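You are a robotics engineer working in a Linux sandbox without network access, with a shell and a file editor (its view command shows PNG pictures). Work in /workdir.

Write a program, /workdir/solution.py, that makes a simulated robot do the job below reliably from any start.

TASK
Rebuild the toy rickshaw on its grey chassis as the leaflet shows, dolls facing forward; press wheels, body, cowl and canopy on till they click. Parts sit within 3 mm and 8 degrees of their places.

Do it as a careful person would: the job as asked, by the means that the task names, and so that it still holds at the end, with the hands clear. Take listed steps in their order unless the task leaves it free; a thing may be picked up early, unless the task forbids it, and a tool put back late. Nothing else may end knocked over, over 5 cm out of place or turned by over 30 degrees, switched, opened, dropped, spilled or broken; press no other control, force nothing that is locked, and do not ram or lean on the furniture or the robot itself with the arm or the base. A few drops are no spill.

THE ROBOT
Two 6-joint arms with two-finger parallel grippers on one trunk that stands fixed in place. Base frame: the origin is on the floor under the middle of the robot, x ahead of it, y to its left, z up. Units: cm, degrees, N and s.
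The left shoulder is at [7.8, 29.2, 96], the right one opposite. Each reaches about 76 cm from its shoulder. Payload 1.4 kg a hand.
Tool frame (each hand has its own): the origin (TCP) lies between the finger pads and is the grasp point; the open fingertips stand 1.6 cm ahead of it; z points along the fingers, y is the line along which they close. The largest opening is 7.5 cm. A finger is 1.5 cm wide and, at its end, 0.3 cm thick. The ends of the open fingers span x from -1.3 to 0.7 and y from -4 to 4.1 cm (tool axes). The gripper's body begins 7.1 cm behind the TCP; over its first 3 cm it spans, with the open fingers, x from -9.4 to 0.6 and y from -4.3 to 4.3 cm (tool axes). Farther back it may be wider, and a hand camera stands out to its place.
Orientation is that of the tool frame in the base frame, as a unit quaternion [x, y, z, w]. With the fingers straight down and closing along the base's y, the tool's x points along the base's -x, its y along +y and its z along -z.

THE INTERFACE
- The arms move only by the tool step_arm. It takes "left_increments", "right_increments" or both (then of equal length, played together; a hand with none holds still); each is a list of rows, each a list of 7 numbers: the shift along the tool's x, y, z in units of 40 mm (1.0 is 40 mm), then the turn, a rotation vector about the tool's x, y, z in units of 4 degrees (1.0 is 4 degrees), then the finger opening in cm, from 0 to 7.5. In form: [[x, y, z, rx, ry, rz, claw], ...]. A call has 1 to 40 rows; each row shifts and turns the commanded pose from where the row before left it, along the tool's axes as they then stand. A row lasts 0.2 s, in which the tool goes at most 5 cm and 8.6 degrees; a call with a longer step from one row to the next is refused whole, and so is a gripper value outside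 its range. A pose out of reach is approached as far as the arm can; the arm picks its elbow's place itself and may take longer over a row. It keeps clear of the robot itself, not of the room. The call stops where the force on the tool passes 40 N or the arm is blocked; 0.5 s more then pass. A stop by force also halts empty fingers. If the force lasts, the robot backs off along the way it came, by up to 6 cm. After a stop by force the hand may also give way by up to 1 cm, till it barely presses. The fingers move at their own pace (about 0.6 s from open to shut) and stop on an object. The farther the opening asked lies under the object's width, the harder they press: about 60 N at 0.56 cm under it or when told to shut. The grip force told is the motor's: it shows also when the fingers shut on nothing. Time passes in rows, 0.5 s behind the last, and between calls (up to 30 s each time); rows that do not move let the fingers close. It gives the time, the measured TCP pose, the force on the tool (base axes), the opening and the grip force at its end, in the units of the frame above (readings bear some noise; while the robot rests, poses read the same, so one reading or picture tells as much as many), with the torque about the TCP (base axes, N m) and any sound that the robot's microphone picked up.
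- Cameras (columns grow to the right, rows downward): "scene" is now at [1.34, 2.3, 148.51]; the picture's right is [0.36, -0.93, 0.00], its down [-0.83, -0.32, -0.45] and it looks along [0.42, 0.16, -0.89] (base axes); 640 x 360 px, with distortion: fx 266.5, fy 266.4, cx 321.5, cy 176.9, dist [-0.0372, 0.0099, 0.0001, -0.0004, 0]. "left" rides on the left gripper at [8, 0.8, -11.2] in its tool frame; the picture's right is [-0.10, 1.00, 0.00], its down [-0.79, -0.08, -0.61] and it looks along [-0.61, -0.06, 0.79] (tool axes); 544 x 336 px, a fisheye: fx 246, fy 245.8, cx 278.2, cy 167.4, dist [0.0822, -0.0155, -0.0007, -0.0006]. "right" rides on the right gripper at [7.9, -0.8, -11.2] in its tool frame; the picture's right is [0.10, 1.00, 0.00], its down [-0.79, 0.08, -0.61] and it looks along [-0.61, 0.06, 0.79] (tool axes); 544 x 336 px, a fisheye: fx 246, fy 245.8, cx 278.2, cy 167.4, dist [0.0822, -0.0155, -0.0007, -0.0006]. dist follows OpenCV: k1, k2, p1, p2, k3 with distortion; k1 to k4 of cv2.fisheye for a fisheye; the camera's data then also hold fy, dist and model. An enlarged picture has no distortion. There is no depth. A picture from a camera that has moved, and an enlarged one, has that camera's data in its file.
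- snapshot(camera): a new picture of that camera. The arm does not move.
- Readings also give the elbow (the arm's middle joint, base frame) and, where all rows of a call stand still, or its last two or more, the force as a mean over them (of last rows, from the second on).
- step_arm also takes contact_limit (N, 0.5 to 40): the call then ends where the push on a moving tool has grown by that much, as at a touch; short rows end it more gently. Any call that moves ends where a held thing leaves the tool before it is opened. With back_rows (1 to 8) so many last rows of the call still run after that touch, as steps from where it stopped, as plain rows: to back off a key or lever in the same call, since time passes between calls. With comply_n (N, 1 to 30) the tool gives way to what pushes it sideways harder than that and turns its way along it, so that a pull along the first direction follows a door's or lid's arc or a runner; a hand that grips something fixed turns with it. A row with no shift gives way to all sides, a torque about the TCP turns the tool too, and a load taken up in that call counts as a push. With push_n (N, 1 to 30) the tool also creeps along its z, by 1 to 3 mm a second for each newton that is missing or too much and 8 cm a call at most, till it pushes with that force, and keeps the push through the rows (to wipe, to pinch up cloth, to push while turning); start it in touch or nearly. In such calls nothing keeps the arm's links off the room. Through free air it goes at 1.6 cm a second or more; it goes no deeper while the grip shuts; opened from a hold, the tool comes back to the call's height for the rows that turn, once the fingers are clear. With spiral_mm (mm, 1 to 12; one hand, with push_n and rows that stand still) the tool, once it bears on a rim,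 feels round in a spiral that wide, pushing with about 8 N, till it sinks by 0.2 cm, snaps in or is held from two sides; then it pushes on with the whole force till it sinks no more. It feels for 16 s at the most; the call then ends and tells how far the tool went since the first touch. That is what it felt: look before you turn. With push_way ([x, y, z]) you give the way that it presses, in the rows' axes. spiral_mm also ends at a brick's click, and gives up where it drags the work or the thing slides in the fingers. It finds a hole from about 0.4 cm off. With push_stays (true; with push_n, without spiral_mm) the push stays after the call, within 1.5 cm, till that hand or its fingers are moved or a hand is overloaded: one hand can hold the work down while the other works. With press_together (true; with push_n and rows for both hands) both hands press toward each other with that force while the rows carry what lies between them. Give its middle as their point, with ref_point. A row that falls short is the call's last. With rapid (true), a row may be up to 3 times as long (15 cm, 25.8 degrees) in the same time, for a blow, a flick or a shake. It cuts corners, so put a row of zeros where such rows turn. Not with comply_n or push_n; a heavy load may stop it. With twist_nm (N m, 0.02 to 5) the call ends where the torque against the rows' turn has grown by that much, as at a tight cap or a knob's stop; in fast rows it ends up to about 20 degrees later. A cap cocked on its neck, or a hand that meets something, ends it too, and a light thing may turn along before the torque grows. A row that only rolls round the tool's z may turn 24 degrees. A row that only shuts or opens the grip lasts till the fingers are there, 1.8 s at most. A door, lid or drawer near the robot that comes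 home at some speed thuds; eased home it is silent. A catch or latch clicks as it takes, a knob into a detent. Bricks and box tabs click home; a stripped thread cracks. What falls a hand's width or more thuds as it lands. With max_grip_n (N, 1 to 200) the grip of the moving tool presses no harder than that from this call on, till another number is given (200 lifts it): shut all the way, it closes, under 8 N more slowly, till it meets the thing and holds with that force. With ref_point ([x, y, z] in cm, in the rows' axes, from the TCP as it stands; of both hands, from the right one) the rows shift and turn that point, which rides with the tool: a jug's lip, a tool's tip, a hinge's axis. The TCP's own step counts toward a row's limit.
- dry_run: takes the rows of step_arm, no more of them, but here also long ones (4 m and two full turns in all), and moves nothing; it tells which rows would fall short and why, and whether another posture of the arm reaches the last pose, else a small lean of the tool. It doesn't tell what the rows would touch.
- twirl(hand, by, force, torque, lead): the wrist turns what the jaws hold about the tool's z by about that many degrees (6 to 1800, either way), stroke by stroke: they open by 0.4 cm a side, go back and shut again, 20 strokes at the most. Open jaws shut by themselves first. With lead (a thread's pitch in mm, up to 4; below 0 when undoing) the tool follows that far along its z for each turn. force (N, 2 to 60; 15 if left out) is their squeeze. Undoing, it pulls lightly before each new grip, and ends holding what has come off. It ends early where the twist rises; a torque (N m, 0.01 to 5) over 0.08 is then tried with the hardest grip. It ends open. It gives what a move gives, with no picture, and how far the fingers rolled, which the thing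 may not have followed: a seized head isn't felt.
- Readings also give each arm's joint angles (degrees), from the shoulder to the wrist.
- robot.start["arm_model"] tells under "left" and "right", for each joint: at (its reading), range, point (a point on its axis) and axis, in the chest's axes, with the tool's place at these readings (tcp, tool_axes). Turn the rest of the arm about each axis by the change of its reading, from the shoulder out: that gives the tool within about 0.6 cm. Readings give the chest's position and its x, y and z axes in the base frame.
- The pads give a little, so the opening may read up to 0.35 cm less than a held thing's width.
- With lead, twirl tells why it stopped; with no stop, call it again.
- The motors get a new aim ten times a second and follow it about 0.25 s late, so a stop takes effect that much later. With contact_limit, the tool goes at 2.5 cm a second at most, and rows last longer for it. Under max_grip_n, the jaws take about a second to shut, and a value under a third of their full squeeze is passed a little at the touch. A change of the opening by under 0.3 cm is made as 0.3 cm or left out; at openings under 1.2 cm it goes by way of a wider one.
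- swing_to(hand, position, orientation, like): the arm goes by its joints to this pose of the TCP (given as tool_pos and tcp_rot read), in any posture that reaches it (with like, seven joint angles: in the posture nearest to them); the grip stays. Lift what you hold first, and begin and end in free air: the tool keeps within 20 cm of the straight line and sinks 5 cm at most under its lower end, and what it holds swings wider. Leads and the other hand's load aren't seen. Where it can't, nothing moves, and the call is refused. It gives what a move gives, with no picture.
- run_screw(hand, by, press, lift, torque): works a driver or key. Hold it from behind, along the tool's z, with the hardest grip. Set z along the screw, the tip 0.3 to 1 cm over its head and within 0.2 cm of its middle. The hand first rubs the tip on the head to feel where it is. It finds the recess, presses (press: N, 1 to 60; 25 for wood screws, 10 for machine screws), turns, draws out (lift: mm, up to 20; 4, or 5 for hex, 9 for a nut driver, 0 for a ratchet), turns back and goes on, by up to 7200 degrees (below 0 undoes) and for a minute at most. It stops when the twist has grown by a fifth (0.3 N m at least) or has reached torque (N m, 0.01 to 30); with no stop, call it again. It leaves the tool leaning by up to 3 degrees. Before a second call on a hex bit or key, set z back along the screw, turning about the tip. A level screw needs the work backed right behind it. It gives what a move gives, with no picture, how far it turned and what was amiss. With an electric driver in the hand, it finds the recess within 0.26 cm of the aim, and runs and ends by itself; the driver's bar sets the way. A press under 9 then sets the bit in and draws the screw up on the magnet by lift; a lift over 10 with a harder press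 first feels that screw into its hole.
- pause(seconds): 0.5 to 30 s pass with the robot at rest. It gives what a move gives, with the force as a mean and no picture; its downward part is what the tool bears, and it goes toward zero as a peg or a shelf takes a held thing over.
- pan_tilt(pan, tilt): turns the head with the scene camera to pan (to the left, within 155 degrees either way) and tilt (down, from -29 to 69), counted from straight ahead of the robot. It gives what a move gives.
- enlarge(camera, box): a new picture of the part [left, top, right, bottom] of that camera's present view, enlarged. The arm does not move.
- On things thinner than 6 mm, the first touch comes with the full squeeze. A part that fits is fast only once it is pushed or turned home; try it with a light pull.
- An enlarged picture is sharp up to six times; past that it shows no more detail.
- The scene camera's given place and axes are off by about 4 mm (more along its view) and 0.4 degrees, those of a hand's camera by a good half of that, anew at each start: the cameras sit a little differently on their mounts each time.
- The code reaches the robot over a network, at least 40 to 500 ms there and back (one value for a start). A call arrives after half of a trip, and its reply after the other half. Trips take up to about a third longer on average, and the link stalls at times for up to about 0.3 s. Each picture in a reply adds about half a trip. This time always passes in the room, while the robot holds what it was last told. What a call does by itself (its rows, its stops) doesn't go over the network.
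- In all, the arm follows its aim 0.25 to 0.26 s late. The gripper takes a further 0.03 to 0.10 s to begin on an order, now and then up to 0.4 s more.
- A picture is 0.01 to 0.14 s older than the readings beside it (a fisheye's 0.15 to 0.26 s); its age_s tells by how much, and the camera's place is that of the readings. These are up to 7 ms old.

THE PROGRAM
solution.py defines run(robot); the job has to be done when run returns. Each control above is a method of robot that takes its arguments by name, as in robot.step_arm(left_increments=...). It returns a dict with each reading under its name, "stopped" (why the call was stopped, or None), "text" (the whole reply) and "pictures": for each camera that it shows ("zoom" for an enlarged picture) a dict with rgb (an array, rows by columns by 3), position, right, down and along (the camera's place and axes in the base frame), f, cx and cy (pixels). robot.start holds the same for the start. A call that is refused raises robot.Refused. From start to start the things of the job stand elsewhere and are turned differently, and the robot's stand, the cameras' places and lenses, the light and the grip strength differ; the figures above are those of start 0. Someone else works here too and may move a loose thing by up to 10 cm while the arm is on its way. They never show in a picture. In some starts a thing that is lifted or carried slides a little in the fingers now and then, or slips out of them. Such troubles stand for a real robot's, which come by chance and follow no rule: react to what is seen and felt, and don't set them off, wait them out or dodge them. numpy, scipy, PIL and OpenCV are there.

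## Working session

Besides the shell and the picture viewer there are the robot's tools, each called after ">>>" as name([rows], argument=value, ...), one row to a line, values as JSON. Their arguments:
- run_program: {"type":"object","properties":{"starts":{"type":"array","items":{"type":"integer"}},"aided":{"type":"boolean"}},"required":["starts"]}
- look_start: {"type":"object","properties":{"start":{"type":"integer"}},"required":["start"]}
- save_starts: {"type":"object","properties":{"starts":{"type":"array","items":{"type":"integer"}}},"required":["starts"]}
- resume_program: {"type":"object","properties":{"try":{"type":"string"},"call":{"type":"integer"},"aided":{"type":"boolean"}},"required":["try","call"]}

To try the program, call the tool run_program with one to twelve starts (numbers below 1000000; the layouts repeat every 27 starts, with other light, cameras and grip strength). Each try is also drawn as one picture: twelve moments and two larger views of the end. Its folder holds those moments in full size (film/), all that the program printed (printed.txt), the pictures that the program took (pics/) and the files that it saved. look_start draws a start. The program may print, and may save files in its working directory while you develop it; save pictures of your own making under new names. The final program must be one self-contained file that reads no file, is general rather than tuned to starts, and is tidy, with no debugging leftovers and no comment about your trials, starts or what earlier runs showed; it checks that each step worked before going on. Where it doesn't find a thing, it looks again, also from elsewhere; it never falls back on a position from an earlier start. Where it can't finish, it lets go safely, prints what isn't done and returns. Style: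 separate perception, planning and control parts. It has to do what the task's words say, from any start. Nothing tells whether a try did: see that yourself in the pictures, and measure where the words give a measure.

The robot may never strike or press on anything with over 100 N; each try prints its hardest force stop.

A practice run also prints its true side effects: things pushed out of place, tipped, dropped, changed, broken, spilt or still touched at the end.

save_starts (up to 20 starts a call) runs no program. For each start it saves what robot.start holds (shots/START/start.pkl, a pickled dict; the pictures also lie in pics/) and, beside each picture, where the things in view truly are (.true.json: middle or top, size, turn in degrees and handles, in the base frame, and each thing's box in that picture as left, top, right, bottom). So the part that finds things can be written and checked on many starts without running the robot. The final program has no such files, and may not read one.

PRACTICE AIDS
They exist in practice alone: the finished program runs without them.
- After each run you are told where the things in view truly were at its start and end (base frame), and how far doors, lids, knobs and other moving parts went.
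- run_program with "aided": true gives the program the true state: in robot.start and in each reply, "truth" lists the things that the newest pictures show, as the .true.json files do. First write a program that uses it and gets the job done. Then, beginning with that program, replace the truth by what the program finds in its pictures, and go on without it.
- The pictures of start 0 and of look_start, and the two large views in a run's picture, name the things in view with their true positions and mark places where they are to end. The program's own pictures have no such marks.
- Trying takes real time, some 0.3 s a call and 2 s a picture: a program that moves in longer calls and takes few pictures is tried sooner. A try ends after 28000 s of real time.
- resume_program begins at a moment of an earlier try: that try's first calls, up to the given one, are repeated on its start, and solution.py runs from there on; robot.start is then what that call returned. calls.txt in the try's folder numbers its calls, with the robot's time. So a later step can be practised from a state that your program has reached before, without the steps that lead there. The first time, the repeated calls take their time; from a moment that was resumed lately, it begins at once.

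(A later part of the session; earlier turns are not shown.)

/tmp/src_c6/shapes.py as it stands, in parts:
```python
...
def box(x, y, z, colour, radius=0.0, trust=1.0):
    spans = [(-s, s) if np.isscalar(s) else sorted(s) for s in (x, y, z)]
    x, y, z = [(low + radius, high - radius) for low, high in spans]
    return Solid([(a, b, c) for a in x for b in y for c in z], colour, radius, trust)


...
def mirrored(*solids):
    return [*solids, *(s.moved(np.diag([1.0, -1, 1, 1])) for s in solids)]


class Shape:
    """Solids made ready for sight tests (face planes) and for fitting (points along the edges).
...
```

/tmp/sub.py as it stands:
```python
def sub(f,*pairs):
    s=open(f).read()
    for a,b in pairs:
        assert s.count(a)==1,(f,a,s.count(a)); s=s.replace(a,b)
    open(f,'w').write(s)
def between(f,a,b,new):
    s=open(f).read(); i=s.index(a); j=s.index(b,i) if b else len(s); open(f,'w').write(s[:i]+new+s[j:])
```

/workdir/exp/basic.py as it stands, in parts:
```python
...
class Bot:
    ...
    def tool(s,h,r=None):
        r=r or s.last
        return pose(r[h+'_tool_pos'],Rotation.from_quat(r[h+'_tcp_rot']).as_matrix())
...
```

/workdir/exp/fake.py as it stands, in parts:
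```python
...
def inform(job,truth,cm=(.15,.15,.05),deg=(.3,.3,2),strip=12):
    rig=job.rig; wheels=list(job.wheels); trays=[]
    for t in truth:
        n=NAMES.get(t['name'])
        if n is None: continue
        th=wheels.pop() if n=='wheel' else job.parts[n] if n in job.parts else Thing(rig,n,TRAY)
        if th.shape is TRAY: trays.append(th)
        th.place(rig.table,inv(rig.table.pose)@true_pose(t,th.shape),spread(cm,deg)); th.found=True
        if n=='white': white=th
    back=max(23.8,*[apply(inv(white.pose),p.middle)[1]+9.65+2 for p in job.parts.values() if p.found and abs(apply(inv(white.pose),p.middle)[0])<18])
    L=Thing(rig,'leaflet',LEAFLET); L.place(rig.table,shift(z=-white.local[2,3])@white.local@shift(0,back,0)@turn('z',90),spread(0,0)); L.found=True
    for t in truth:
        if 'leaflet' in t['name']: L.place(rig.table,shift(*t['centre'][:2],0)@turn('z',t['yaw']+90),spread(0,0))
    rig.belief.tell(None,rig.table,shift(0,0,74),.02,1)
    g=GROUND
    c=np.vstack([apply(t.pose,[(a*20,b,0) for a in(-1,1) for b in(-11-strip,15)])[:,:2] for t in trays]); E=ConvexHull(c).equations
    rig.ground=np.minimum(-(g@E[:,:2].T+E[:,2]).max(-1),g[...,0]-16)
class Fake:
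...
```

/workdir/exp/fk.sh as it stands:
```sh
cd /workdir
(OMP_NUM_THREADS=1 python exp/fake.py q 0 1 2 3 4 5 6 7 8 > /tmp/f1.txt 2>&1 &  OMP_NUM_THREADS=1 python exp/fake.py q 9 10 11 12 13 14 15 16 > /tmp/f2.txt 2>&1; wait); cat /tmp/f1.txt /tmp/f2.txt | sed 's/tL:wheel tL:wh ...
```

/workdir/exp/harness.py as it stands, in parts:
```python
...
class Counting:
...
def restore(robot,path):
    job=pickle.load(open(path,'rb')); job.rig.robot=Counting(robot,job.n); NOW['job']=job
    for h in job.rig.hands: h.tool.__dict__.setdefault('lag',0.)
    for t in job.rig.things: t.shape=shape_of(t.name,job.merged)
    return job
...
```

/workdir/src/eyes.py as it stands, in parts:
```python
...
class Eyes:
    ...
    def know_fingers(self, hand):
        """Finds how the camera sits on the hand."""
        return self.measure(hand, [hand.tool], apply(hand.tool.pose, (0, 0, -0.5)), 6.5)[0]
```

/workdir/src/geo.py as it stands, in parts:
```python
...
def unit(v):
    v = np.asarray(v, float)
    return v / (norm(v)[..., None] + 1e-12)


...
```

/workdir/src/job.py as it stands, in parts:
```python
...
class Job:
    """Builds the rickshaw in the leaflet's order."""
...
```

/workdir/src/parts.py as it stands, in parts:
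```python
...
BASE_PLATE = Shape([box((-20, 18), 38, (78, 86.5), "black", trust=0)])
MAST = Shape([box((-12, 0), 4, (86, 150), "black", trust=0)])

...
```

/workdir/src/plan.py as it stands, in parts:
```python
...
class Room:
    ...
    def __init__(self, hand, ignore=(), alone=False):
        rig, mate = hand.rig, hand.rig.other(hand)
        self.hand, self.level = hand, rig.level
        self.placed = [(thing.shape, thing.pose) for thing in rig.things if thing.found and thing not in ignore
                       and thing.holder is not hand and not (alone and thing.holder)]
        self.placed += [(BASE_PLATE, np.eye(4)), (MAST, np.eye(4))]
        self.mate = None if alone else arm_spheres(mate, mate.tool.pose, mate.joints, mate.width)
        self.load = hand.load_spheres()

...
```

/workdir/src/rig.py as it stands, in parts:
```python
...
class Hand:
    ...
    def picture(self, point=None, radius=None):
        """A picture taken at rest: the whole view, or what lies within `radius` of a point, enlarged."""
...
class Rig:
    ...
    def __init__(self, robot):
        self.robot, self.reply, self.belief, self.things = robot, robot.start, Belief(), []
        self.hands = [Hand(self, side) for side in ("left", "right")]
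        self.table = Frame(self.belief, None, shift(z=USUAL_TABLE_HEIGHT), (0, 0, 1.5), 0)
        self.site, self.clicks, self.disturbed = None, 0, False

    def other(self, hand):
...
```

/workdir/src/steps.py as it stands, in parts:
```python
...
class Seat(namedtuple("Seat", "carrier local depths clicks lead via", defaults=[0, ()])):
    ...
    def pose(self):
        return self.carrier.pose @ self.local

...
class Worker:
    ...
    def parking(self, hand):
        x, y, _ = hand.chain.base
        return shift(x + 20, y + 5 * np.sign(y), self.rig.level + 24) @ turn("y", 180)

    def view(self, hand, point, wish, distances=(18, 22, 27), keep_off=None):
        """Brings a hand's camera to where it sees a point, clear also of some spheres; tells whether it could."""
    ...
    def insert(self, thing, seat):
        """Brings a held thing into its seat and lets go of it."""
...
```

View /tmp/a.png

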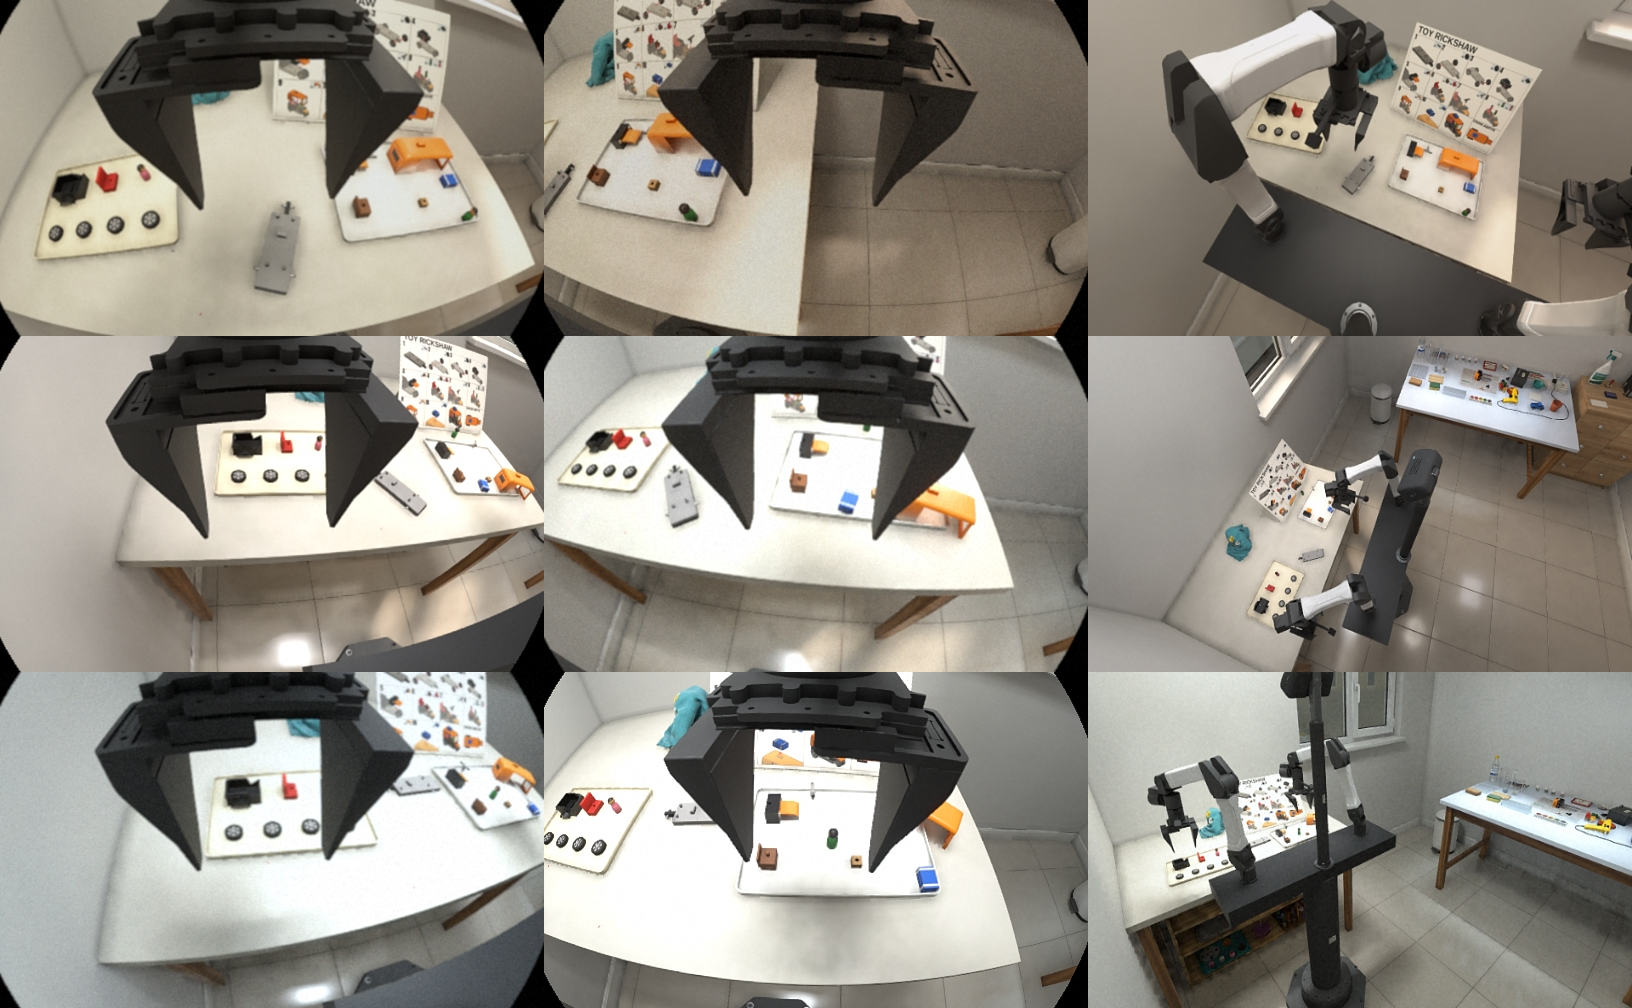

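```bash
cd /workdir; python - <<'E'
exec(open('/tmp/sub.py').read())
sub('src/plan.py',("        self.placed += [(BASE_PLATE, np.eye(4)), (MAST, np.eye(4))]\n","        self.placed += [(BASE_PLATE, np.eye(4)), (MAST, np.eye(4)), *rig.fences]\n"))
sub('src/rig.py',("        self.site, self.clicks, self.disturbed = None, 0, False\n","        self.site, self.clicks, self.disturbed, self.fences = None, 0, False, [(UNSEEN, self.table.pose)]\n"))
sub('src/parts.py',('MAST = Shape(','UNSEEN = Shape([box((20, 120), 100, (0, 12), "black", trust=0), box((52, 120), 100, (0, 30), "black", trust=0),\n                *mirrored(box((0, 120), (58, 100), (0, 80), "black", trust=0))])\nMAST = Shape('))
sub('exp/fake.py',("    rig=job.rig; wheels=list(job.wheels); trays=[]\n","    rig=job.rig; wheels=list(job.wheels); trays=[]; rig.fences=[]\n"))
sub('exp/harness.py',("    for h in job.rig.hands: h.tool.__dict__","    job.rig.__dict__.setdefault('fences',[])\n    for h in job.rig.hands: h.tool.__dict__"))
E
cat > solution.py <<'E'
import sys; sys.path.insert(0,'/workdir/exp')
from harness import *
def run(robot):
    job=NOW['job']=Job(Counting(robot)); job.merged=[]; rig,W=job.rig,job.worker; L,R=rig.hands; out=[]
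    for h in rig.hands: job.eyes.know_fingers(h); h.claw=0
    steep=lambda s:12*(1+s[:,2])
    for h,p,wish in ((R,(50,-20,74),steep),(L,(48,42,74),steep),(R,(64,-15,82),lambda s:12*(1-s@unit((1,0,-.6)))),(L,(46,12,74),steep),(L,None,None),(R,(44,5,74),steep)):
        if p is None: W.go(h,W.parking(h)); continue
        ok=W.view(h,np.array(p,float),wish,(44,38,50))
        for r in (None,25):
            pic=h.picture(*(() if r is None else (np.array(p,float),r))); d=NOW['robot'].last
            out.append(dict(side=h.side,ok=ok,point=p,data=d['pictures']['zoom' if r else h.side],camera=h.camera.pose,truth=d['truth'],tools=[(x.width,x.tool.pose,x.joints) for x in rig.hands]))
    pickle.dump(out,open('survey.pkl','wb'))
E
cat > /tmp/t.py <<'E'
import sys; sys.path.insert(0,'/workdir/exp')
from fake import *
for n in (0,3):
    robot=Fake(n); job=Job(robot); robot.rig=rig=job.rig; W=job.worker; L,R=rig.hands
    for h in rig.hands: h.claw=0
    steep=lambda s:12*(1+s[:,2])
    for h,p,wish in ((R,(50,-20,74),steep),(L,(48,42,74),steep),(R,(64,-15,82),lambda s:12*(1-s@unit((1,0,-.6)))),(L,(46,12,74),steep),(L,None,None),(R,(44,5,74),steep)):
        if p is None: W.go(h,W.parking(h)); continue
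        print(h.side,p,W.view(h,np.array(p,float),wish,(44,38,50)),h.camera.pose[:3,3],h.joints,h.tool.pose[:3,3])
    print(L.chain.limits.T)
E
python /tmp/t.py
```

```text
right (50, -20, 74) True [ 35.72 -31.98 113.89] [-28.05   8.83 105.59  61.53  46.48  74.69] [ 40.04 -31.7  100.85]
left (48, 42, 74) True [ 45.06  39.54 117.83] [  5.55  16.26  79.46  77.43 114.31 -99.37] [ 44.41  37.11 104.35]
right (64, -15, 82) True [ 29.62 -24.21 107.86] [-11.23  -3.41 116.91  30.17  52.35  48.57] [ 41.75 -24.1  101.42]
left (46, 12, 74) True [ 42.17  12.   117.83] [ 45.64  16.77  78.8   77.62 114.32 -99.27] [ 40.11  10.56 104.35]
right (44, 5, 74) True [ 29.76  -6.95 113.88] [ 20.52  -3.55 116.42  38.38  61.42 103.83] [ 35.4   -6.51 101.35]
[[-148.  -88.    2.  -88.    2. -118.]
 [ 173.  118.  133.   88.  178.  118.]]
right (50, -20, 74) True [ 35.76  -8.01 113.87] [ 17.09   4.59  91.91  64.95  90.21 101.57] [ 40.71 -14.9  102.99]
left (48, 42, 74) True [ 45.06  39.54 117.83] [-32.99  16.54  76.97  76.62  70.17 103.83] [ 44.05  43.16 104.7 ]
right (64, -15, 82) True [ 28.4  -15.   107.86] [19.11 -0.78 99.8  45.54 92.65 38.19] [ 41.23 -15.75 102.82]
left (46, 12, 74) True [ 42.17  12.   117.83] [  7.31  16.82  76.6   76.6   70.22 104.15] [ 43.72  15.43 104.7 ]
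right (44, 5, 74) True [ 29.76  -6.95 113.88] [20.88  9.56 96.25 55.07 61.49 77.05] [ 36.59  -5.82 101.94]
[[-148.  -88.    2.  -88.    2. -118.]
 [ 173.  118.  133.   88.  178.  118.]]
```

```bash
cd /workdir && cat solution.py && wc -l src/*.py exp/harness.py && ls runs | tail -20 && df -h /workdir | tail -1
```

```text
import sys; sys.path.insert(0,'/workdir/exp')
from harness import *
def run(robot):
    job=NOW['job']=Job(Counting(robot)); job.merged=[]; rig,W=job.rig,job.worker; L,R=rig.hands; out=[]
    for h in rig.hands: job.eyes.know_fingers(h); h.claw=0
    steep=lambda s:12*(1+s[:,2])
    for h,p,wish in ((R,(50,-20,74),steep),(L,(48,42,74),steep),(R,(64,-15,82),lambda s:12*(1-s@unit((1,0,-.6)))),(L,(46,12,74),steep),(L,None,None),(R,(44,5,74),steep)):
        if p is None: W.go(h,W.parking(h)); continue
        ok=W.view(h,np.array(p,float),wish,(44,38,50))
        for r in (None,25):
            pic=h.picture(*(() if r is None else (np.array(p,float),r))); d=NOW['robot'].last
            out.append(dict(side=h.side,ok=ok,point=p,data=d['pictures']['zoom' if r else h.side],camera=h.camera.pose,truth=d['truth'],tools=[(x.width,x.tool.pose,x.joints) for x in rig.hands]))
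    pickle.dump(out,open('survey.pkl','wb'))
   155 src/belief.py
    66 src/eyes.py
   117 src/geo.py
   224 src/job.py
    75 src/kin.py
   128 src/parts.py
   455 src/plan.py
   229 src/rig.py
     6 src/scout.py
   159 src/shapes.py
   358 src/steps.py
   287 src/vision.py
   127 exp/harness.py
  2386 total
020_start7
020_start9
021_start0
021_start11
021_start13
021_start7
022_start0
023_start0
024_start7
025_start13
025_start7
026_start0
026_start11
026_start13
026_start7
027_start13
028_start13
029_start13
030_start13
031_start13
/dev/vda        252G  5.3G   76G   7% /
```

```bash
cd /workdir && cat src/geo.py src/kin.py src/shapes.py src/parts.py
```

```text
import numpy as np
from scipy.spatial.transform import Rotation

SKEW = np.array([np.cross(np.eye(3), axis) for axis in np.eye(3)]).reshape(3, 9)
UP = np.array([0.0, 0.0, 1.0])


def norm(v):
    return np.linalg.norm(v, axis=-1)


def unit(v):
    v = np.asarray(v, float)
    return v / (norm(v)[..., None] + 1e-12)


def direction(axis):
    return np.eye(3)["xyz".index(axis)] if isinstance(axis, str) else unit(axis)


def skew(v):
    return (v @ SKEW).reshape(*np.shape(v), 3)


def rot(vector):
    """The rotation matrix of a rotation vector in radians. Like most helpers here, it also takes stacks."""
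    vector = np.asarray(vector, float)
    angle = norm(vector)[..., None, None] + 1e-12
    k = skew(vector) / angle
    return np.eye(3) + np.sin(angle) * k + (1 - np.cos(angle)) * k @ k


def rotvec(matrix):
    return Rotation.from_matrix(matrix[:3, :3]).as_rotvec()


def pose(position=(0, 0, 0), axes=np.eye(3)):
    t = np.zeros((*np.broadcast_shapes(np.shape(position)[:-1], np.shape(axes)[:-2]), 4, 4))
    t[..., :3, :3], t[..., :3, 3], t[..., 3, 3] = axes, position, 1
    return t


def shift(x=0.0, y=0.0, z=0.0):
    return pose((x, y, z))


def turn(axis, degrees):
    return pose(axes=rot(direction(axis) * np.radians(degrees)[..., None]))


def inv(t):
    return pose(-np.einsum("...ji,...j->...i", t[..., :3, :3], t[..., :3, 3]), t[..., :3, :3].swapaxes(-1, -2))


def apply(t, points):
    points = np.asarray(points, float)
    return points @ t[..., :3, :3].swapaxes(-1, -2) + (t[..., :3, 3] if points.ndim == 1 else t[..., None, :3, 3])


def angle_to(a, b):
    """The angle in degrees between two directions."""
    return np.degrees(np.arccos(np.clip(np.sum(unit(a) * unit(b), -1), -1, 1)))


def angle_between(a, b):
    """The angle in degrees between the orientations of two poses."""
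    return np.degrees(np.arccos(np.clip((np.sum(a[..., :3, :3] * b[..., :3, :3], (-1, -2)) - 1) / 2, -1, 1)))


def apart(a, b):
    """How far two poses of a tool are apart, in cm at its fingers' ends."""
    return norm((a - b)[..., :3, 3]) + angle_between(a, b) / 40


def blend(a, b, s):
    return pose(a[:3, 3] + s * (b[:3, 3] - a[:3, 3]), a[:3, :3] @ rot(s * rotvec(inv(a) @ b)))


def frame_along(z, y):
    """Axes with this z, and with y as near to the given direction as can be."""
    z = unit(z)
    x = unit(np.cross(y, z))
    return np.stack([x, np.cross(z, x), np.broadcast_to(z, x.shape)], -1)


def heading(v):
    return np.degrees(np.arctan2(v[..., 1], v[..., 0]))


def wrap(degrees, period=360.0):
    return (degrees + period / 2) % period - period / 2


def orthonormal(matrix):
    u, _, v = np.linalg.svd(matrix)
    return u @ v


def adjoint(t):
    matrix = np.zeros((6, 6))
    matrix[:3, :3] = matrix[3:, 3:] = t[:3, :3]
    matrix[:3, 3:] = skew(t[:3, 3]) @ t[:3, :3]
    return matrix


def twist_pose(twist):
    return pose(twist[:3], rot(twist[3:]))


def pose_twist(t):
    return np.r_[t[:3, 3], rotvec(t)]


def spread(cm, degrees, at=None):
    """The covariance of a pose with these standard deviations along and about its axes, or those of frame `at`."""
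    covariance = np.diag(np.r_[np.broadcast_to(cm, 3), np.radians(np.broadcast_to(degrees, 3))] ** 2)
    return covariance if at is None else adjoint(at) @ covariance @ adjoint(at).T
import numpy as np
from geo import *

JOINTS = [0, 1, 3, 4, 5, 6]
MOST_BEND = 133  # an elbow that is bent farther brings the hand against the arm


class Chain:
    """The kinematics of one arm, as its motors read it. Joint angles are in degrees; stacks are welcome."""

    def __init__(self, start, side):
        model = start["arm_model"][side]
        chest = pose(start["chest position"], orthonormal(np.array(start["chest axes"]).T))
        self.home = np.array(model["at"])[JOINTS]
        self.limits = np.array(model["range"])[JOINTS]
        self.limits[2, 1] = min(self.limits[2, 1], MOST_BEND)
        self.points = apply(chest, np.array(model["point"])[JOINTS])
        self.axes = unit(np.array(model["axis"])[JOINTS] @ chest[:3, :3].T)
        self.tool = chest @ pose(model["tcp"], orthonormal(np.array(model["tool_axes"]).T))
        self.base = self.points[0]
        wrist = self.points[5] + self.axes[5] * (self.axes[5] @ (self.points[4] - self.points[5]))
        self.wrist_in_tool = apply(inv(self.tool), wrist)
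        self.outward = unit((wrist - self.base) * [1, 1, 0])
        self.sideways = np.cross(UP, self.outward)
        plane = [(p - self.base) @ self.outward + 1j * p[2] for p in (*self.points[1:4], wrist)]
        self.shoulder, self.links = plane[0], np.diff(plane)
        self.signs = np.sign([self.axes[0][2], *(-self.axes[1:4] @ self.sideways)])

    def forward(self, q):
        """The tool's pose, and a point on each joint's axis and its direction."""
        turns = rot(self.axes * np.radians(q - self.home)[..., None])
        steps = pose(self.points - np.einsum("...kij,kj->...ki", turns, self.points), turns)
        for joint in range(1, 6):
            steps[..., joint, :, :] = steps[..., joint - 1, :, :] @ steps[..., joint, :, :]
        points, axes = (np.einsum("...kij,kj->...ki", steps[..., :3, :3], v) for v in (self.points, self.axes))
        return steps[..., 5, :, :] @ self.tool, points + steps[..., :3, 3], axes

    def pose(self, q):
        return self.forward(q)[0]

    def inverse(self, target):
        """The elbow-up joint angles of a pose, whatever the joints' ranges; out of reach, the arm is straight."""
        wrist = apply(target, self.wrist_in_tool) - self.base * [1, 1, 0]
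        swing = np.radians(heading(wrist) - heading(self.outward))
        axes = rot(-swing[..., None] * UP) @ target[..., :3, :3]
        last = np.exp(1j * np.arctan2(axes[..., 2, 2], axes[..., 2] @ self.outward))
        upper, fore, hand = np.abs(self.links)
        span = norm(wrist[..., :2]) + 1j * wrist[..., 2] - last * hand - self.shoulder
        length = np.clip(abs(span), abs(upper - fore) + 0.01, upper + fore - 0.01)
        span *= length / abs(span)
        elbow = span / length * upper * np.exp(1j * np.arccos((upper ** 2 + length ** 2 - fore ** 2) / (2 * upper * length)))
        pitches = np.angle(np.stack([elbow, span - elbow, last], -1) / self.links)
        turns = [swing, *np.moveaxis(np.diff(pitches, prepend=0), -1, 0)]
        turns = [angle * sign for angle, sign in zip(turns, self.signs)]
        axes = rot(self.sideways * pitches[..., 2:]) @ axes
        for joint, column in ((4, 2), (5, 0)):
            first, now = self.tool[:3, column], axes[..., column]
            turns.append(np.arctan2(now @ np.cross(self.axes[joint], first), now @ first))
            axes = rot(-self.axes[joint] * turns[-1][..., None]) @ axes
        middle = self.limits.mean(1)
        return middle + wrap(self.home + np.degrees(np.stack(turns, -1)) - middle)

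    def leeway(self, q):
        """How many degrees the nearest joint is from its end. A nearly straight elbow counts as an end, and so does
        a wrist that is nearly locked."""
        bend = np.degrees(np.angle(self.links[0] / self.links[1])) - self.signs[2] * (q[..., 2] - self.home[2])
        ends = np.minimum(q - self.limits[:, 0], self.limits[:, 1] - q) - [0, 0, 0, 0, 12, 0]
        return np.minimum(ends.min(-1), (bend * abs(bend) - 16 ** 2) / 75)

    def weight_torques(self, q):
        """Roughly what the arm's own weight puts on each joint, in N m."""
        t, points, axes = self.forward(q)
        places = [points[1], points[1:3].mean(0), points[2:4].mean(0), points[4], points[5], apply(t, (-4, 0, -10))]
        levers = np.triu(np.tile([0, 14, 10, 4.5, 4, 7.5], (6, 1)))[..., None] * (places - points[:, None])
        return np.sum(np.cross(UP, levers.sum(1)) * axes, 1) / 100
import functools
import numpy as np
from scipy.spatial import ConvexHull
from geo import *

COLOURS = dict(
    table=(195, 190, 180), floor=(195, 190, 180), paper=(200, 195, 180), grey=(110, 108, 108), black=(32, 32, 32), finger=(38, 38, 38), hole=(10, 10, 10),
    steel=(120, 120, 120), lead=(75, 73, 73), red=(150, 35, 32), brown=(88, 48, 28), orange=(205, 110, 25),
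    blue=(42, 65, 135), strap=(165, 155, 130), green=(40, 100, 40), pink=(160, 75, 95), skin=(160, 105, 60),
    hair=(38, 32, 28), yellow=(170, 130, 15), lamp=(150, 145, 125), wood=(140, 105, 60), hub=(105, 105, 105))


class Solid:
    """A convex piece of one colour: the hull of some points, swollen by a rounding radius."""

    def __init__(self, points, colour, radius=0.0, trust=1.0):
        self.points, self.colour, self.radius, self.trust = np.asarray(points, float), colour, radius, trust

    def moved(self, t):
        return Solid(apply(t, self.points), self.colour, self.radius, self.trust)


def box(x, y, z, colour, radius=0.0, trust=1.0):
    spans = [(-s, s) if np.isscalar(s) else sorted(s) for s in (x, y, z)]
    x, y, z = [(low + radius, high - radius) for low, high in spans]
    return Solid([(a, b, c) for a in x for b in y for c in z], colour, radius, trust)


def slab(outline, y, colour, radius=0.0, trust=1.0):
    """An outline in the x-z plane, drawn out along y."""
    return Solid([(a, b, c) for a, c in outline for b in ((-y, y) if np.isscalar(y) else y)], colour, radius, trust)


def lathe(profile, colour, at=(0, 0, 0), axis="z", sides=20, trust=1.0):
    """A profile of (radius, height) pairs, turned about an axis."""
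    angles = np.arange(sides) * 2 * np.pi / sides
    swell = 1 + (1 - np.cos(np.pi / sides)) * 0.6
    points = np.array([(r * swell * np.cos(a), r * swell * np.sin(a), h) for r, h in profile for a in angles])
    order = dict(x=[2, 0, 1], y=[1, 2, 0], z=[0, 1, 2])[axis]
    return Solid(points[:, order] + at, colour, trust=trust)


def mirrored(*solids):
    return [*solids, *(s.moved(np.diag([1.0, -1, 1, 1])) for s in solids)]


class Shape:
    """Solids made ready for sight tests (face planes) and for fitting (points along the edges).
    `alike` tells in how many ways it can be turned about z with no change to be seen (0: in any way);
    `pinches` are (middle, axis, width, cost) of the places where two fingers can hold it."""

    def __init__(self, solids, pinches=(), alike=1, round_=False, spacing=0.2):
        self.solids, self.pinches, self.alike, self.round = solids, pinches, alike, round_
        self.hulls = [ConvexHull(solid.points) for solid in solids]
        planes, starts, rows = [], [], []
        for index, (solid, hull) in enumerate(zip(solids, self.hulls)):
            faces = hull.equations
            if solid.radius > 0.05:
                bevels = (faces[:, None] + faces[hull.neighbors]).reshape(-1, 4)
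                faces = np.vstack([faces, bevels / norm(bevels[:, :3])[:, None]])
            faces = faces[np.unique(faces.round(4), axis=0, return_index=True)[1]]
            starts.append(sum(map(len, planes)))
            planes.append(faces - [0, 0, 0, solid.radius])
            if solid.trust > 0:
                rows += [(*row, index) for row in self._edge_points(hull, spacing)]
        self.planes, self.starts = np.vstack(planes).astype(np.float32), np.array(starts)
        rows = np.array(rows).reshape(-1, 14)
        self.point, self.tangent, self.face_a, self.face_b = (rows[:, i:i + 3] for i in (0, 3, 6, 9))
        self.length, self.owner = rows[:, 12], rows[:, 13].astype(int)
        self.radius = np.array([s.radius for s in solids])[self.owner]
        self.trust = np.array([s.trust for s in solids])[self.owner]
        self.sharp = (np.sum(self.face_a * self.face_b, 1) < 0.65) & (self.radius < 0.04)
        self.colours = np.array([COLOURS[s.colour] for s in solids], float)
        self.unseen = np.array([s.colour == "floor" for s in solids])
        for out, along in ((self.face_a, self.face_b), (self.face_b, self.face_a)):
            beyond = self._heights(self.point + 0.06 * out - 0.03 * along)
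            same = np.all(self.colours[:, None] == self.colours[self.owner], 2)
            self.sharp &= ~np.any((beyond < 0) & same, 0)
        corners = np.vstack([s.points + s.radius * way for s in solids for way in (*np.eye(3), *-np.eye(3))])
        self.corners = corners[ConvexHull(corners).vertices]
        self.low, self.high = corners.min(0), corners.max(0)
        self.middle, self.reach = (self.low + self.high) / 2, norm(self.high - self.low) / 2

    @staticmethod
    def _edge_points(hull, spacing):
        for face, neighbours in enumerate(hull.neighbors):
            for corner, other in enumerate(neighbours):
                a, b = hull.equations[face, :3], hull.equations[other, :3]
                if other < face or a @ b > 0.9999:
                    continue
                start, end = hull.points[np.delete(hull.simplices[face], corner)]
                length = norm(end - start)
                count = max(1, int(round(length / spacing)))
                for s in (np.arange(count) + 0.5) / count:
                    yield (*(start + s * (end - start)), *((end - start) / length), *a, *b, length / count)

    def joined(self, other, t):
        return Shape([*self.solids, *(solid.moved(t) for solid in other.solids)], self.pinches)

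    def cast(self, origin, rays):
        """Distance along each unit ray to the first solid that it meets (inf if none), and that solid."""
        depth, solid = np.full(len(rays), np.inf), np.zeros(len(rays), int)
        to_middle = self.middle - origin
        along = rays @ to_middle
        near = np.flatnonzero(to_middle @ to_middle - along ** 2 < self.reach ** 2)
        if len(near):
            height = (self.planes[:, :3] @ origin + self.planes[:, 3]).astype(np.float32)[:, None]
            slope = self.planes[:, :3] @ rays[near].T.astype(np.float32)
            slope[slope == 0] = 1e-9
            crossing = -height / slope
            enter = np.maximum.reduceat(np.where(slope < 0, crossing, 0), self.starts)
            leave = np.minimum.reduceat(np.where(slope > 0, crossing, np.inf), self.starts)
            enter[(enter >= leave) | (enter <= 0) | self.unseen[:, None]] = np.inf
            solid[near] = enter.argmin(0)
            depth[near] = enter.min(0)
        return depth, solid

    def _heights(self, points):
        return np.maximum.reduceat(self.planes[:, :3] @ points.T.astype(np.float32) + self.planes[:, 3:], self.starts)

    def gap(self, t, spheres, most=2.0):
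        """For each set of spheres (x, y, z, radius), at least how far it is from the shape at pose `t`."""
        points, radii = (spheres[..., :3] - t[:3, 3]) @ t[:3, :3], spheres[..., 3]
        gaps = norm(np.maximum(np.abs(points - self.middle) - (self.high - self.middle), 0)) - radii
        near = gaps < most
        if near.any():
            exact = self._heights(points[near]).min(0) - radii[near]
            gaps[near] = np.where(gaps[near] > -radii[near], np.maximum(gaps[near], exact), exact)
        return np.minimum(gaps.min(-1), most)

    def skin(self):
        """Some points of the surface, as spheres."""
        points = np.vstack([self.point[::1 + len(self.point) // 110], self.corners[::1 + len(self.corners) // 40]])
        return np.column_stack([points, np.zeros(len(points))])

    def balance(self):
        """The centre of its weight."""
        return np.average([s.points.mean(0) for s in self.solids], 0, [hull.volume for hull in self.hulls])

    def steadiness(self, down):
        """By how many degrees it can be tipped, lying with this direction down, before it falls."""
        points = (self.corners - self.balance) @ frame_along(down, (0.1, 1, 0.2))
        height = points[:, 2].max()
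        feet = points[points[:, 2] > height - 0.04, :2]
        return np.degrees(np.arctan2(-ConvexHull(feet, qhull_options="QJ").equations[:, 2].max(), height)) if len(feet) > 2 else 0.0

    def rests(self):
        """The poses in which it can lie over the origin on the plane z = 0, each with its steadiness."""
        downs = [-UP, UP, (1, 0, 0), (-1, 0, 0)] if self.round else [-UP, *ConvexHull(self.corners).equations[:, :3]]
        found = []
        for steadiness, down in sorted(((self.steadiness(down), down) for down in map(unit, downs)), key=lambda e: -e[0]):
            lying = self.round and down[2] == 0
            if (steadiness > 2.5 or lying) and all(angle_to(down, -t[2, :3]) > 12 for t, _ in found):
                t = pose(axes=frame_along(-down, (0, 1, 0) if abs(down[1]) < 0.8 else UP).T)
                found.append((shift(*-apply(t, self.middle)[:2], (self.corners @ down).max()) @ t, max(steadiness, 8 * lying)))
        return found
import functools
from shapes import *


def peg(x, y, low, top, colour):
    return lathe([(0.29, low), (0.29, top - 0.15), (0.18, top)], colour, (x, y, 0), sides=12)


def stub(x, inner, outer):
    return lathe([(0.25, inner), (0.25, outer - 0.12), (0.16, outer)], "steel", (x, 0, 0.7), "y", 12, 0.3)


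def bevelled(x, y, z, colour, bevel=0.15):
    """A key that narrows at its top."""
    return Solid([*box(x, y, (z[0], z[1] - bevel), colour).points,
                  *box((x[0] + bevel, x[1] - bevel), y - bevel, z, colour).points], colour)


def arch(x, z, inner, outer, y, colour):
    angles = np.radians(np.linspace(25, 155, 7))
    return [slab([(x + r * np.cos(a), z + r * np.sin(a)) for a in pair for r in (inner, outer)], y, colour)
            for pair in zip(angles, angles[1:])]


def dome(radius, low, colour, at, axis="z", rings=7, sides=20, trust=1.0):
    """The part of a ball that lies more than `low` beyond its middle."""
    angles = np.linspace(np.arcsin(low / radius), 1.53, rings)
    return lathe(zip(radius * np.cos(angles), radius * np.sin(angles)), colour, at, axis, sides, trust)


def doll(colour):
    head = (0, 0, 3.235)
    return Shape([lathe([(0.86, 0), (0.89, 0.3), (0.89, 1.8), (0.67, 2.3), (0.3, 2.55)], colour, sides=24),
                  dome(0.825, -0.8, "skin", head, rings=12), dome(0.85, 0.41, "hair", head, rings=5),
                  dome(0.845, -0.16, "hair", head, "x").moved(turn("z", 180)),
                  *mirrored(dome(0.107, -0.09, "hair", (0.72, 0.28, 3.3), "x", 4, 6, 0.5))], across(1.2, 1.78, 0), round_=True)


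def across(height, width, cost):
    """Pinches from all sides of something round."""
    return [((0, 0, height), (np.cos(a), np.sin(a), 0), width, cost) for a in np.radians(range(0, 180, 30))]


CHASSIS = Shape([
    box((0, 12.9), 2.5, (0, 1.2), "grey", 0.03), box((12.9, 15.5), 0.365, (0.02, 1.2), "black"),
    box((-0.28, 0), 2.38, (0.28, 0.81), "black"), bevelled((8.5, 9.27), 0.84, (1.2, 1.93), "grey"),
    *mirrored(stub(2.82, 2.5, 3.3), stub(14.73, 0.365, 1.19), peg(3.52, 1.3, 1.2, 2, "grey"), peg(12.01, 1.3, 1.2, 2, "grey"))],
    [((x, 0, 0.6), "y", 5.0, abs(x - 7.5) / 4) for x in (1.0, 4.8, 6.0, 7.2, 8.6, 10.2, 11.6)])
WHEEL = Shape([lathe([(1.55, 0), (1.7, 0.22), (1.7, 0.87), (1.55, 1.02)], "black", sides=32),
               lathe([(1.1, 0.9), (1.1, 1.025)], "hub", sides=24, trust=0.5),
               lathe([(0.3, -0.005), (0.3, 0.1)], "hole", sides=12, trust=0.7)],
              across(0.55, 3.4, 0), alike=0, round_=True)
BODY = Shape([
    box(3.5, 2.5, (0, 0.9), "black"), box((-3.5, -3.14), 2.5, (0.9, 3.2), "black"),
    box((3.15, 3.5), 2.5, (0.9, 2.4), "black"), box((-3.76, -3.5), 2.76, (2.45, 2.7), "black"),
    box((-0.09, 0.21), 0.8, (0.9, 1.5), "black"), box((-3.53, -3.5), 1.02, (1.04, 1.79), "yellow"),
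    *mirrored(slab([(-3.5, 0.9), (-3.5, 3.2), (0.81, 3.2), (1.41, 2.0), (1.41, 0.9)], (2.14, 2.5), "black"),
              slab([(1.41, 0.9), (1.41, 1.37), (3.15, 2.4), (3.5, 2.4), (3.5, 0.9)], (2.14, 2.5), "black"),
              box((-3.5, 0.6), (2.5, 2.76), (2.45, 2.7), "black"), *arch(-0.7, -0.485, 2.02, 2.24, (2.5, 3.71), "black"),
              box((-3.56, -3.5), (1.4, 2.25), (1.15, 2.0), "red"))],
    [((-0.3, 0, 2.57), "y", 5.52, 0), ((2.7, 0, 0.9), "y", 5.0, 2), ((3.325, 0, 1.8), "x", 0.35, 3),
     ((-3.2, 1.9, 1.6), "z", 3.2, 4), ((-3.2, -1.9, 1.6), "z", 3.2, 4)])
COWL = Shape([
    box((-1.5, 0.9), 2.5, (0, 2.68), "black"), lathe([(0.29, 2.66), (0.29, 2.685)], "hole", (-0.9, 0, 0), sides=12),
    *mirrored(lathe([(0.425, 0.9), (0.34, 1.03), (0.13, 1.09)], "lamp", (0, 2.01, 1.975), "x", 12)),
    slab([(0.9, 1.48), (0.9, 1.77), (2.53, 1.87), (3.72, 1.57), (4.19, 1.18)], 1.59, "orange")],
    [((-0.2, 0, 1.6), "y", 5.0, 0), ((-0.3, 0, 2.3), "x", 2.4, 2), *(((-0.3, y, 1.34), "z", 2.68, 2) for y in (-1.7, 0, 1.7))])
SEAT = Shape([box(1.2, 1.49, (0, 1.99), "brown", 0.08), box((-1.49, -1.11), 1.49, (0.92, 3.2), "brown", 0.12),
              peg(0, 0, 1.99, 2.79, "brown")],
             [((-0.1, 0, 1.4), "y", 2.98, 0), ((-0.15, 0, 1.5), "x", 2.69, 1), ((-1.3, 0, 2.7), "x", 0.38, 3)])
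BENCH = Shape([box((-1.83, 1.06), 2.05, (0, 1.3), "red", 0.16), box((-1.83, -1.12), 2.05, (1.27, 4.03), "red", 0.22),
               peg(0, 0, 1.3, 2.09, "red")],
              [((-1.475, 0, 3.2), "y", 4.1, 0), ((-0.4, 0, 0.65), "y", 4.1, 0.5), ((-1.475, 0, 3.2), "x", 0.71, 0.5),
               ((0, 1.3, 0.65), "z", 1.3, 2), ((0, -1.3, 0.65), "z", 1.3, 2)])
HANDLEBAR = Shape([lathe([(0.15, -0.9), (0.235, -0.77), (0.235, 0)], "steel", sides=12, trust=0.5),
                   lathe([(0.48, 0), (0.48, 1.19)], "lead"), lathe([(0.315, -1.7), (0.315, 1.7)], "lead", (0, 0, 1.47), "y", 12)],
                  [*(((x, 0, 1.47), "y", 3.4, 0.5 + 5 * abs(x)) for x in (-0.15, 0, 0.15)), ((0, 0, 1.5), "x", 0.62, 1.5),
                   ((0, 0, 0.65), "x", 0.96, 0), ((0, 0, 0.55), "y", 0.96, 1.5), ((0, 0, 0.44), "z", 2.68, 3),
                   *(((0, y, 1.47), "z", 0.62, abs(y)) for y in (-1.5, -1.15, 1.15, 1.5))], alike=2)
DRIVER, PASSENGER = doll("green"), doll("pink")
QUARTER = np.radians(np.linspace(0, 90, 6))


def roof_rib(x, low, top):
    return [(x, side * y, z) for side in (-1, 1)
            for y, z in [(2.85, low), *zip(1.98 + 0.87 * np.cos(QUARTER), top - 0.69 + 0.69 * np.sin(QUARTER))]]


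def screen_frame(low, top, y):
    return slab([(6.6 - 0.107 * z - back, z) for z in (low, top) for back in (0, 0.54)], y, "orange")


CANOPY = Shape([
    Solid([*(p for a in QUARTER for p in roof_rib(-5.13 - 1.47 * np.cos(a), 4, 4.54 + 1.07 * np.sin(a))),
           *roof_rib(-2.55, 4, 5.61)], "orange"),
    Solid([*roof_rib(-2.55, 4.8, 5.61), *roof_rib(4.9, 4.8, 5.61), *roof_rib(6.17, 4.69, 5.42)], "orange"),
    box((-6.6, -6.35), 2.6, (0, 4), "orange"), box((-6.62, -6.6), 1.4, (2.17, 3.57), "lead"),
    screen_frame(0, 0.67, 2.13), screen_frame(4.52, 5, 2.13), bevelled((-2.65, -0.85), 0.4, (5.61, 6.4), "orange"),
    *mirrored(box((-6.6, -2.55), (2.6, 2.85), (0, 4), "orange"), screen_frame(0, 5, (2.13, 2.5)))],
    [((-1.0, 0, 4.85), "y", 5.65, 0.5), ((-3.2, 0, 4.0), "y", 5.65, 0), ((2.5, 0, 4.85), "y", 5.65, 2),
     ((-4.3, 1.7, 2.8), "z", 5.61, 3), ((-4.3, -1.7, 2.8), "z", 5.61, 3)])
SUITCASE = Shape([box(1.9, 1.3, (0, 1.59), "blue", 0.1), box((1.24, 1.58), 1.315, (0.06, 1.62), "strap"),
                  box((-1.58, -1.24), 1.315, (0.06, 1.62), "strap")],
                 [((0, 0, 0.85), "y", 2.6, 0), ((0, 0, 0.85), "x", 3.8, 0.3), ((0, 0, 0.795), "z", 1.59, 1)], alike=2)
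BLOCK = Shape([box(0.9, 0.9, (0, 1.2), "wood")], alike=4)
LEAFLET = Shape([slab([(-9.65, 0), (9.65, 0), (0, 26.5)], 21, "paper")], spacing=1.0)
TRAY_FLOOR = 0.4
TRAY = Shape([box(15.4, 10.9, (0, TRAY_FLOOR), "floor", trust=0), *mirrored(box(15.5, (10.6, 11), (0, 1.5), "table")),
              box((15.1, 15.5), 11, (0, 1.5), "table"), box((-15.5, -15.1), 11, (0, 1.5), "table")], alike=2, spacing=1.0)

BASE_PLATE = Shape([box((-20, 18), 38, (78, 86.5), "black", trust=0)])
UNSEEN = Shape([box((20, 120), 100, (0, 12), "black", trust=0), box((52, 120), 100, (0, 30), "black", trust=0),
                *mirrored(box((0, 120), (58, 100), (0, 80), "black", trust=0))])
MAST = Shape([box((-12, 0), 4, (86, 150), "black", trust=0)])

FINGER_SECTIONS = [  # z; then x and the inner and outer y of the front edge; then those of the back edge
    (1.52, 0.5, 0, 0.05, -0.25, 0.05, 0.1), (1.3, 0.65, 0, 0.25, -0.54, 0, 0.27), (0, 0.68, 0, 0.44, -1.7, 0, 0.49),
    (-1.5, 0.66, 0, 0.73, -3.06, 0.08, 0.76), (-3, 0.67, 0.16, 1.34, -4.39, 0.17, 1.41),
    (-4.5, 0.66, 0.21, 1.97, -6.18, 0.32, 1.66), (-6.2, 0.66, 0.43, 2.58, -9.14, 0.3, 1.5)]


@functools.lru_cache(maxsize=64)
def gripper(width):
    """The hand at an opening, in the tool frame."""
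    rings = [[(xf, width / 2 + a, z), (xf, width / 2 + b, z), (xb, width / 2 + c, z), (xb, width / 2 + d, z)]
             for z, xf, a, b, xb, c, d in FINGER_SECTIONS]
    pieces = [Solid(a + b, "finger", trust=float(a[0][2] > -2)) for a, b in zip(rings, rings[1:])]
    return Shape([*mirrored(*pieces), box((-9.4, 0.7), 5.5, (-10, -6.2), "finger", trust=0)], spacing=0.3)
```

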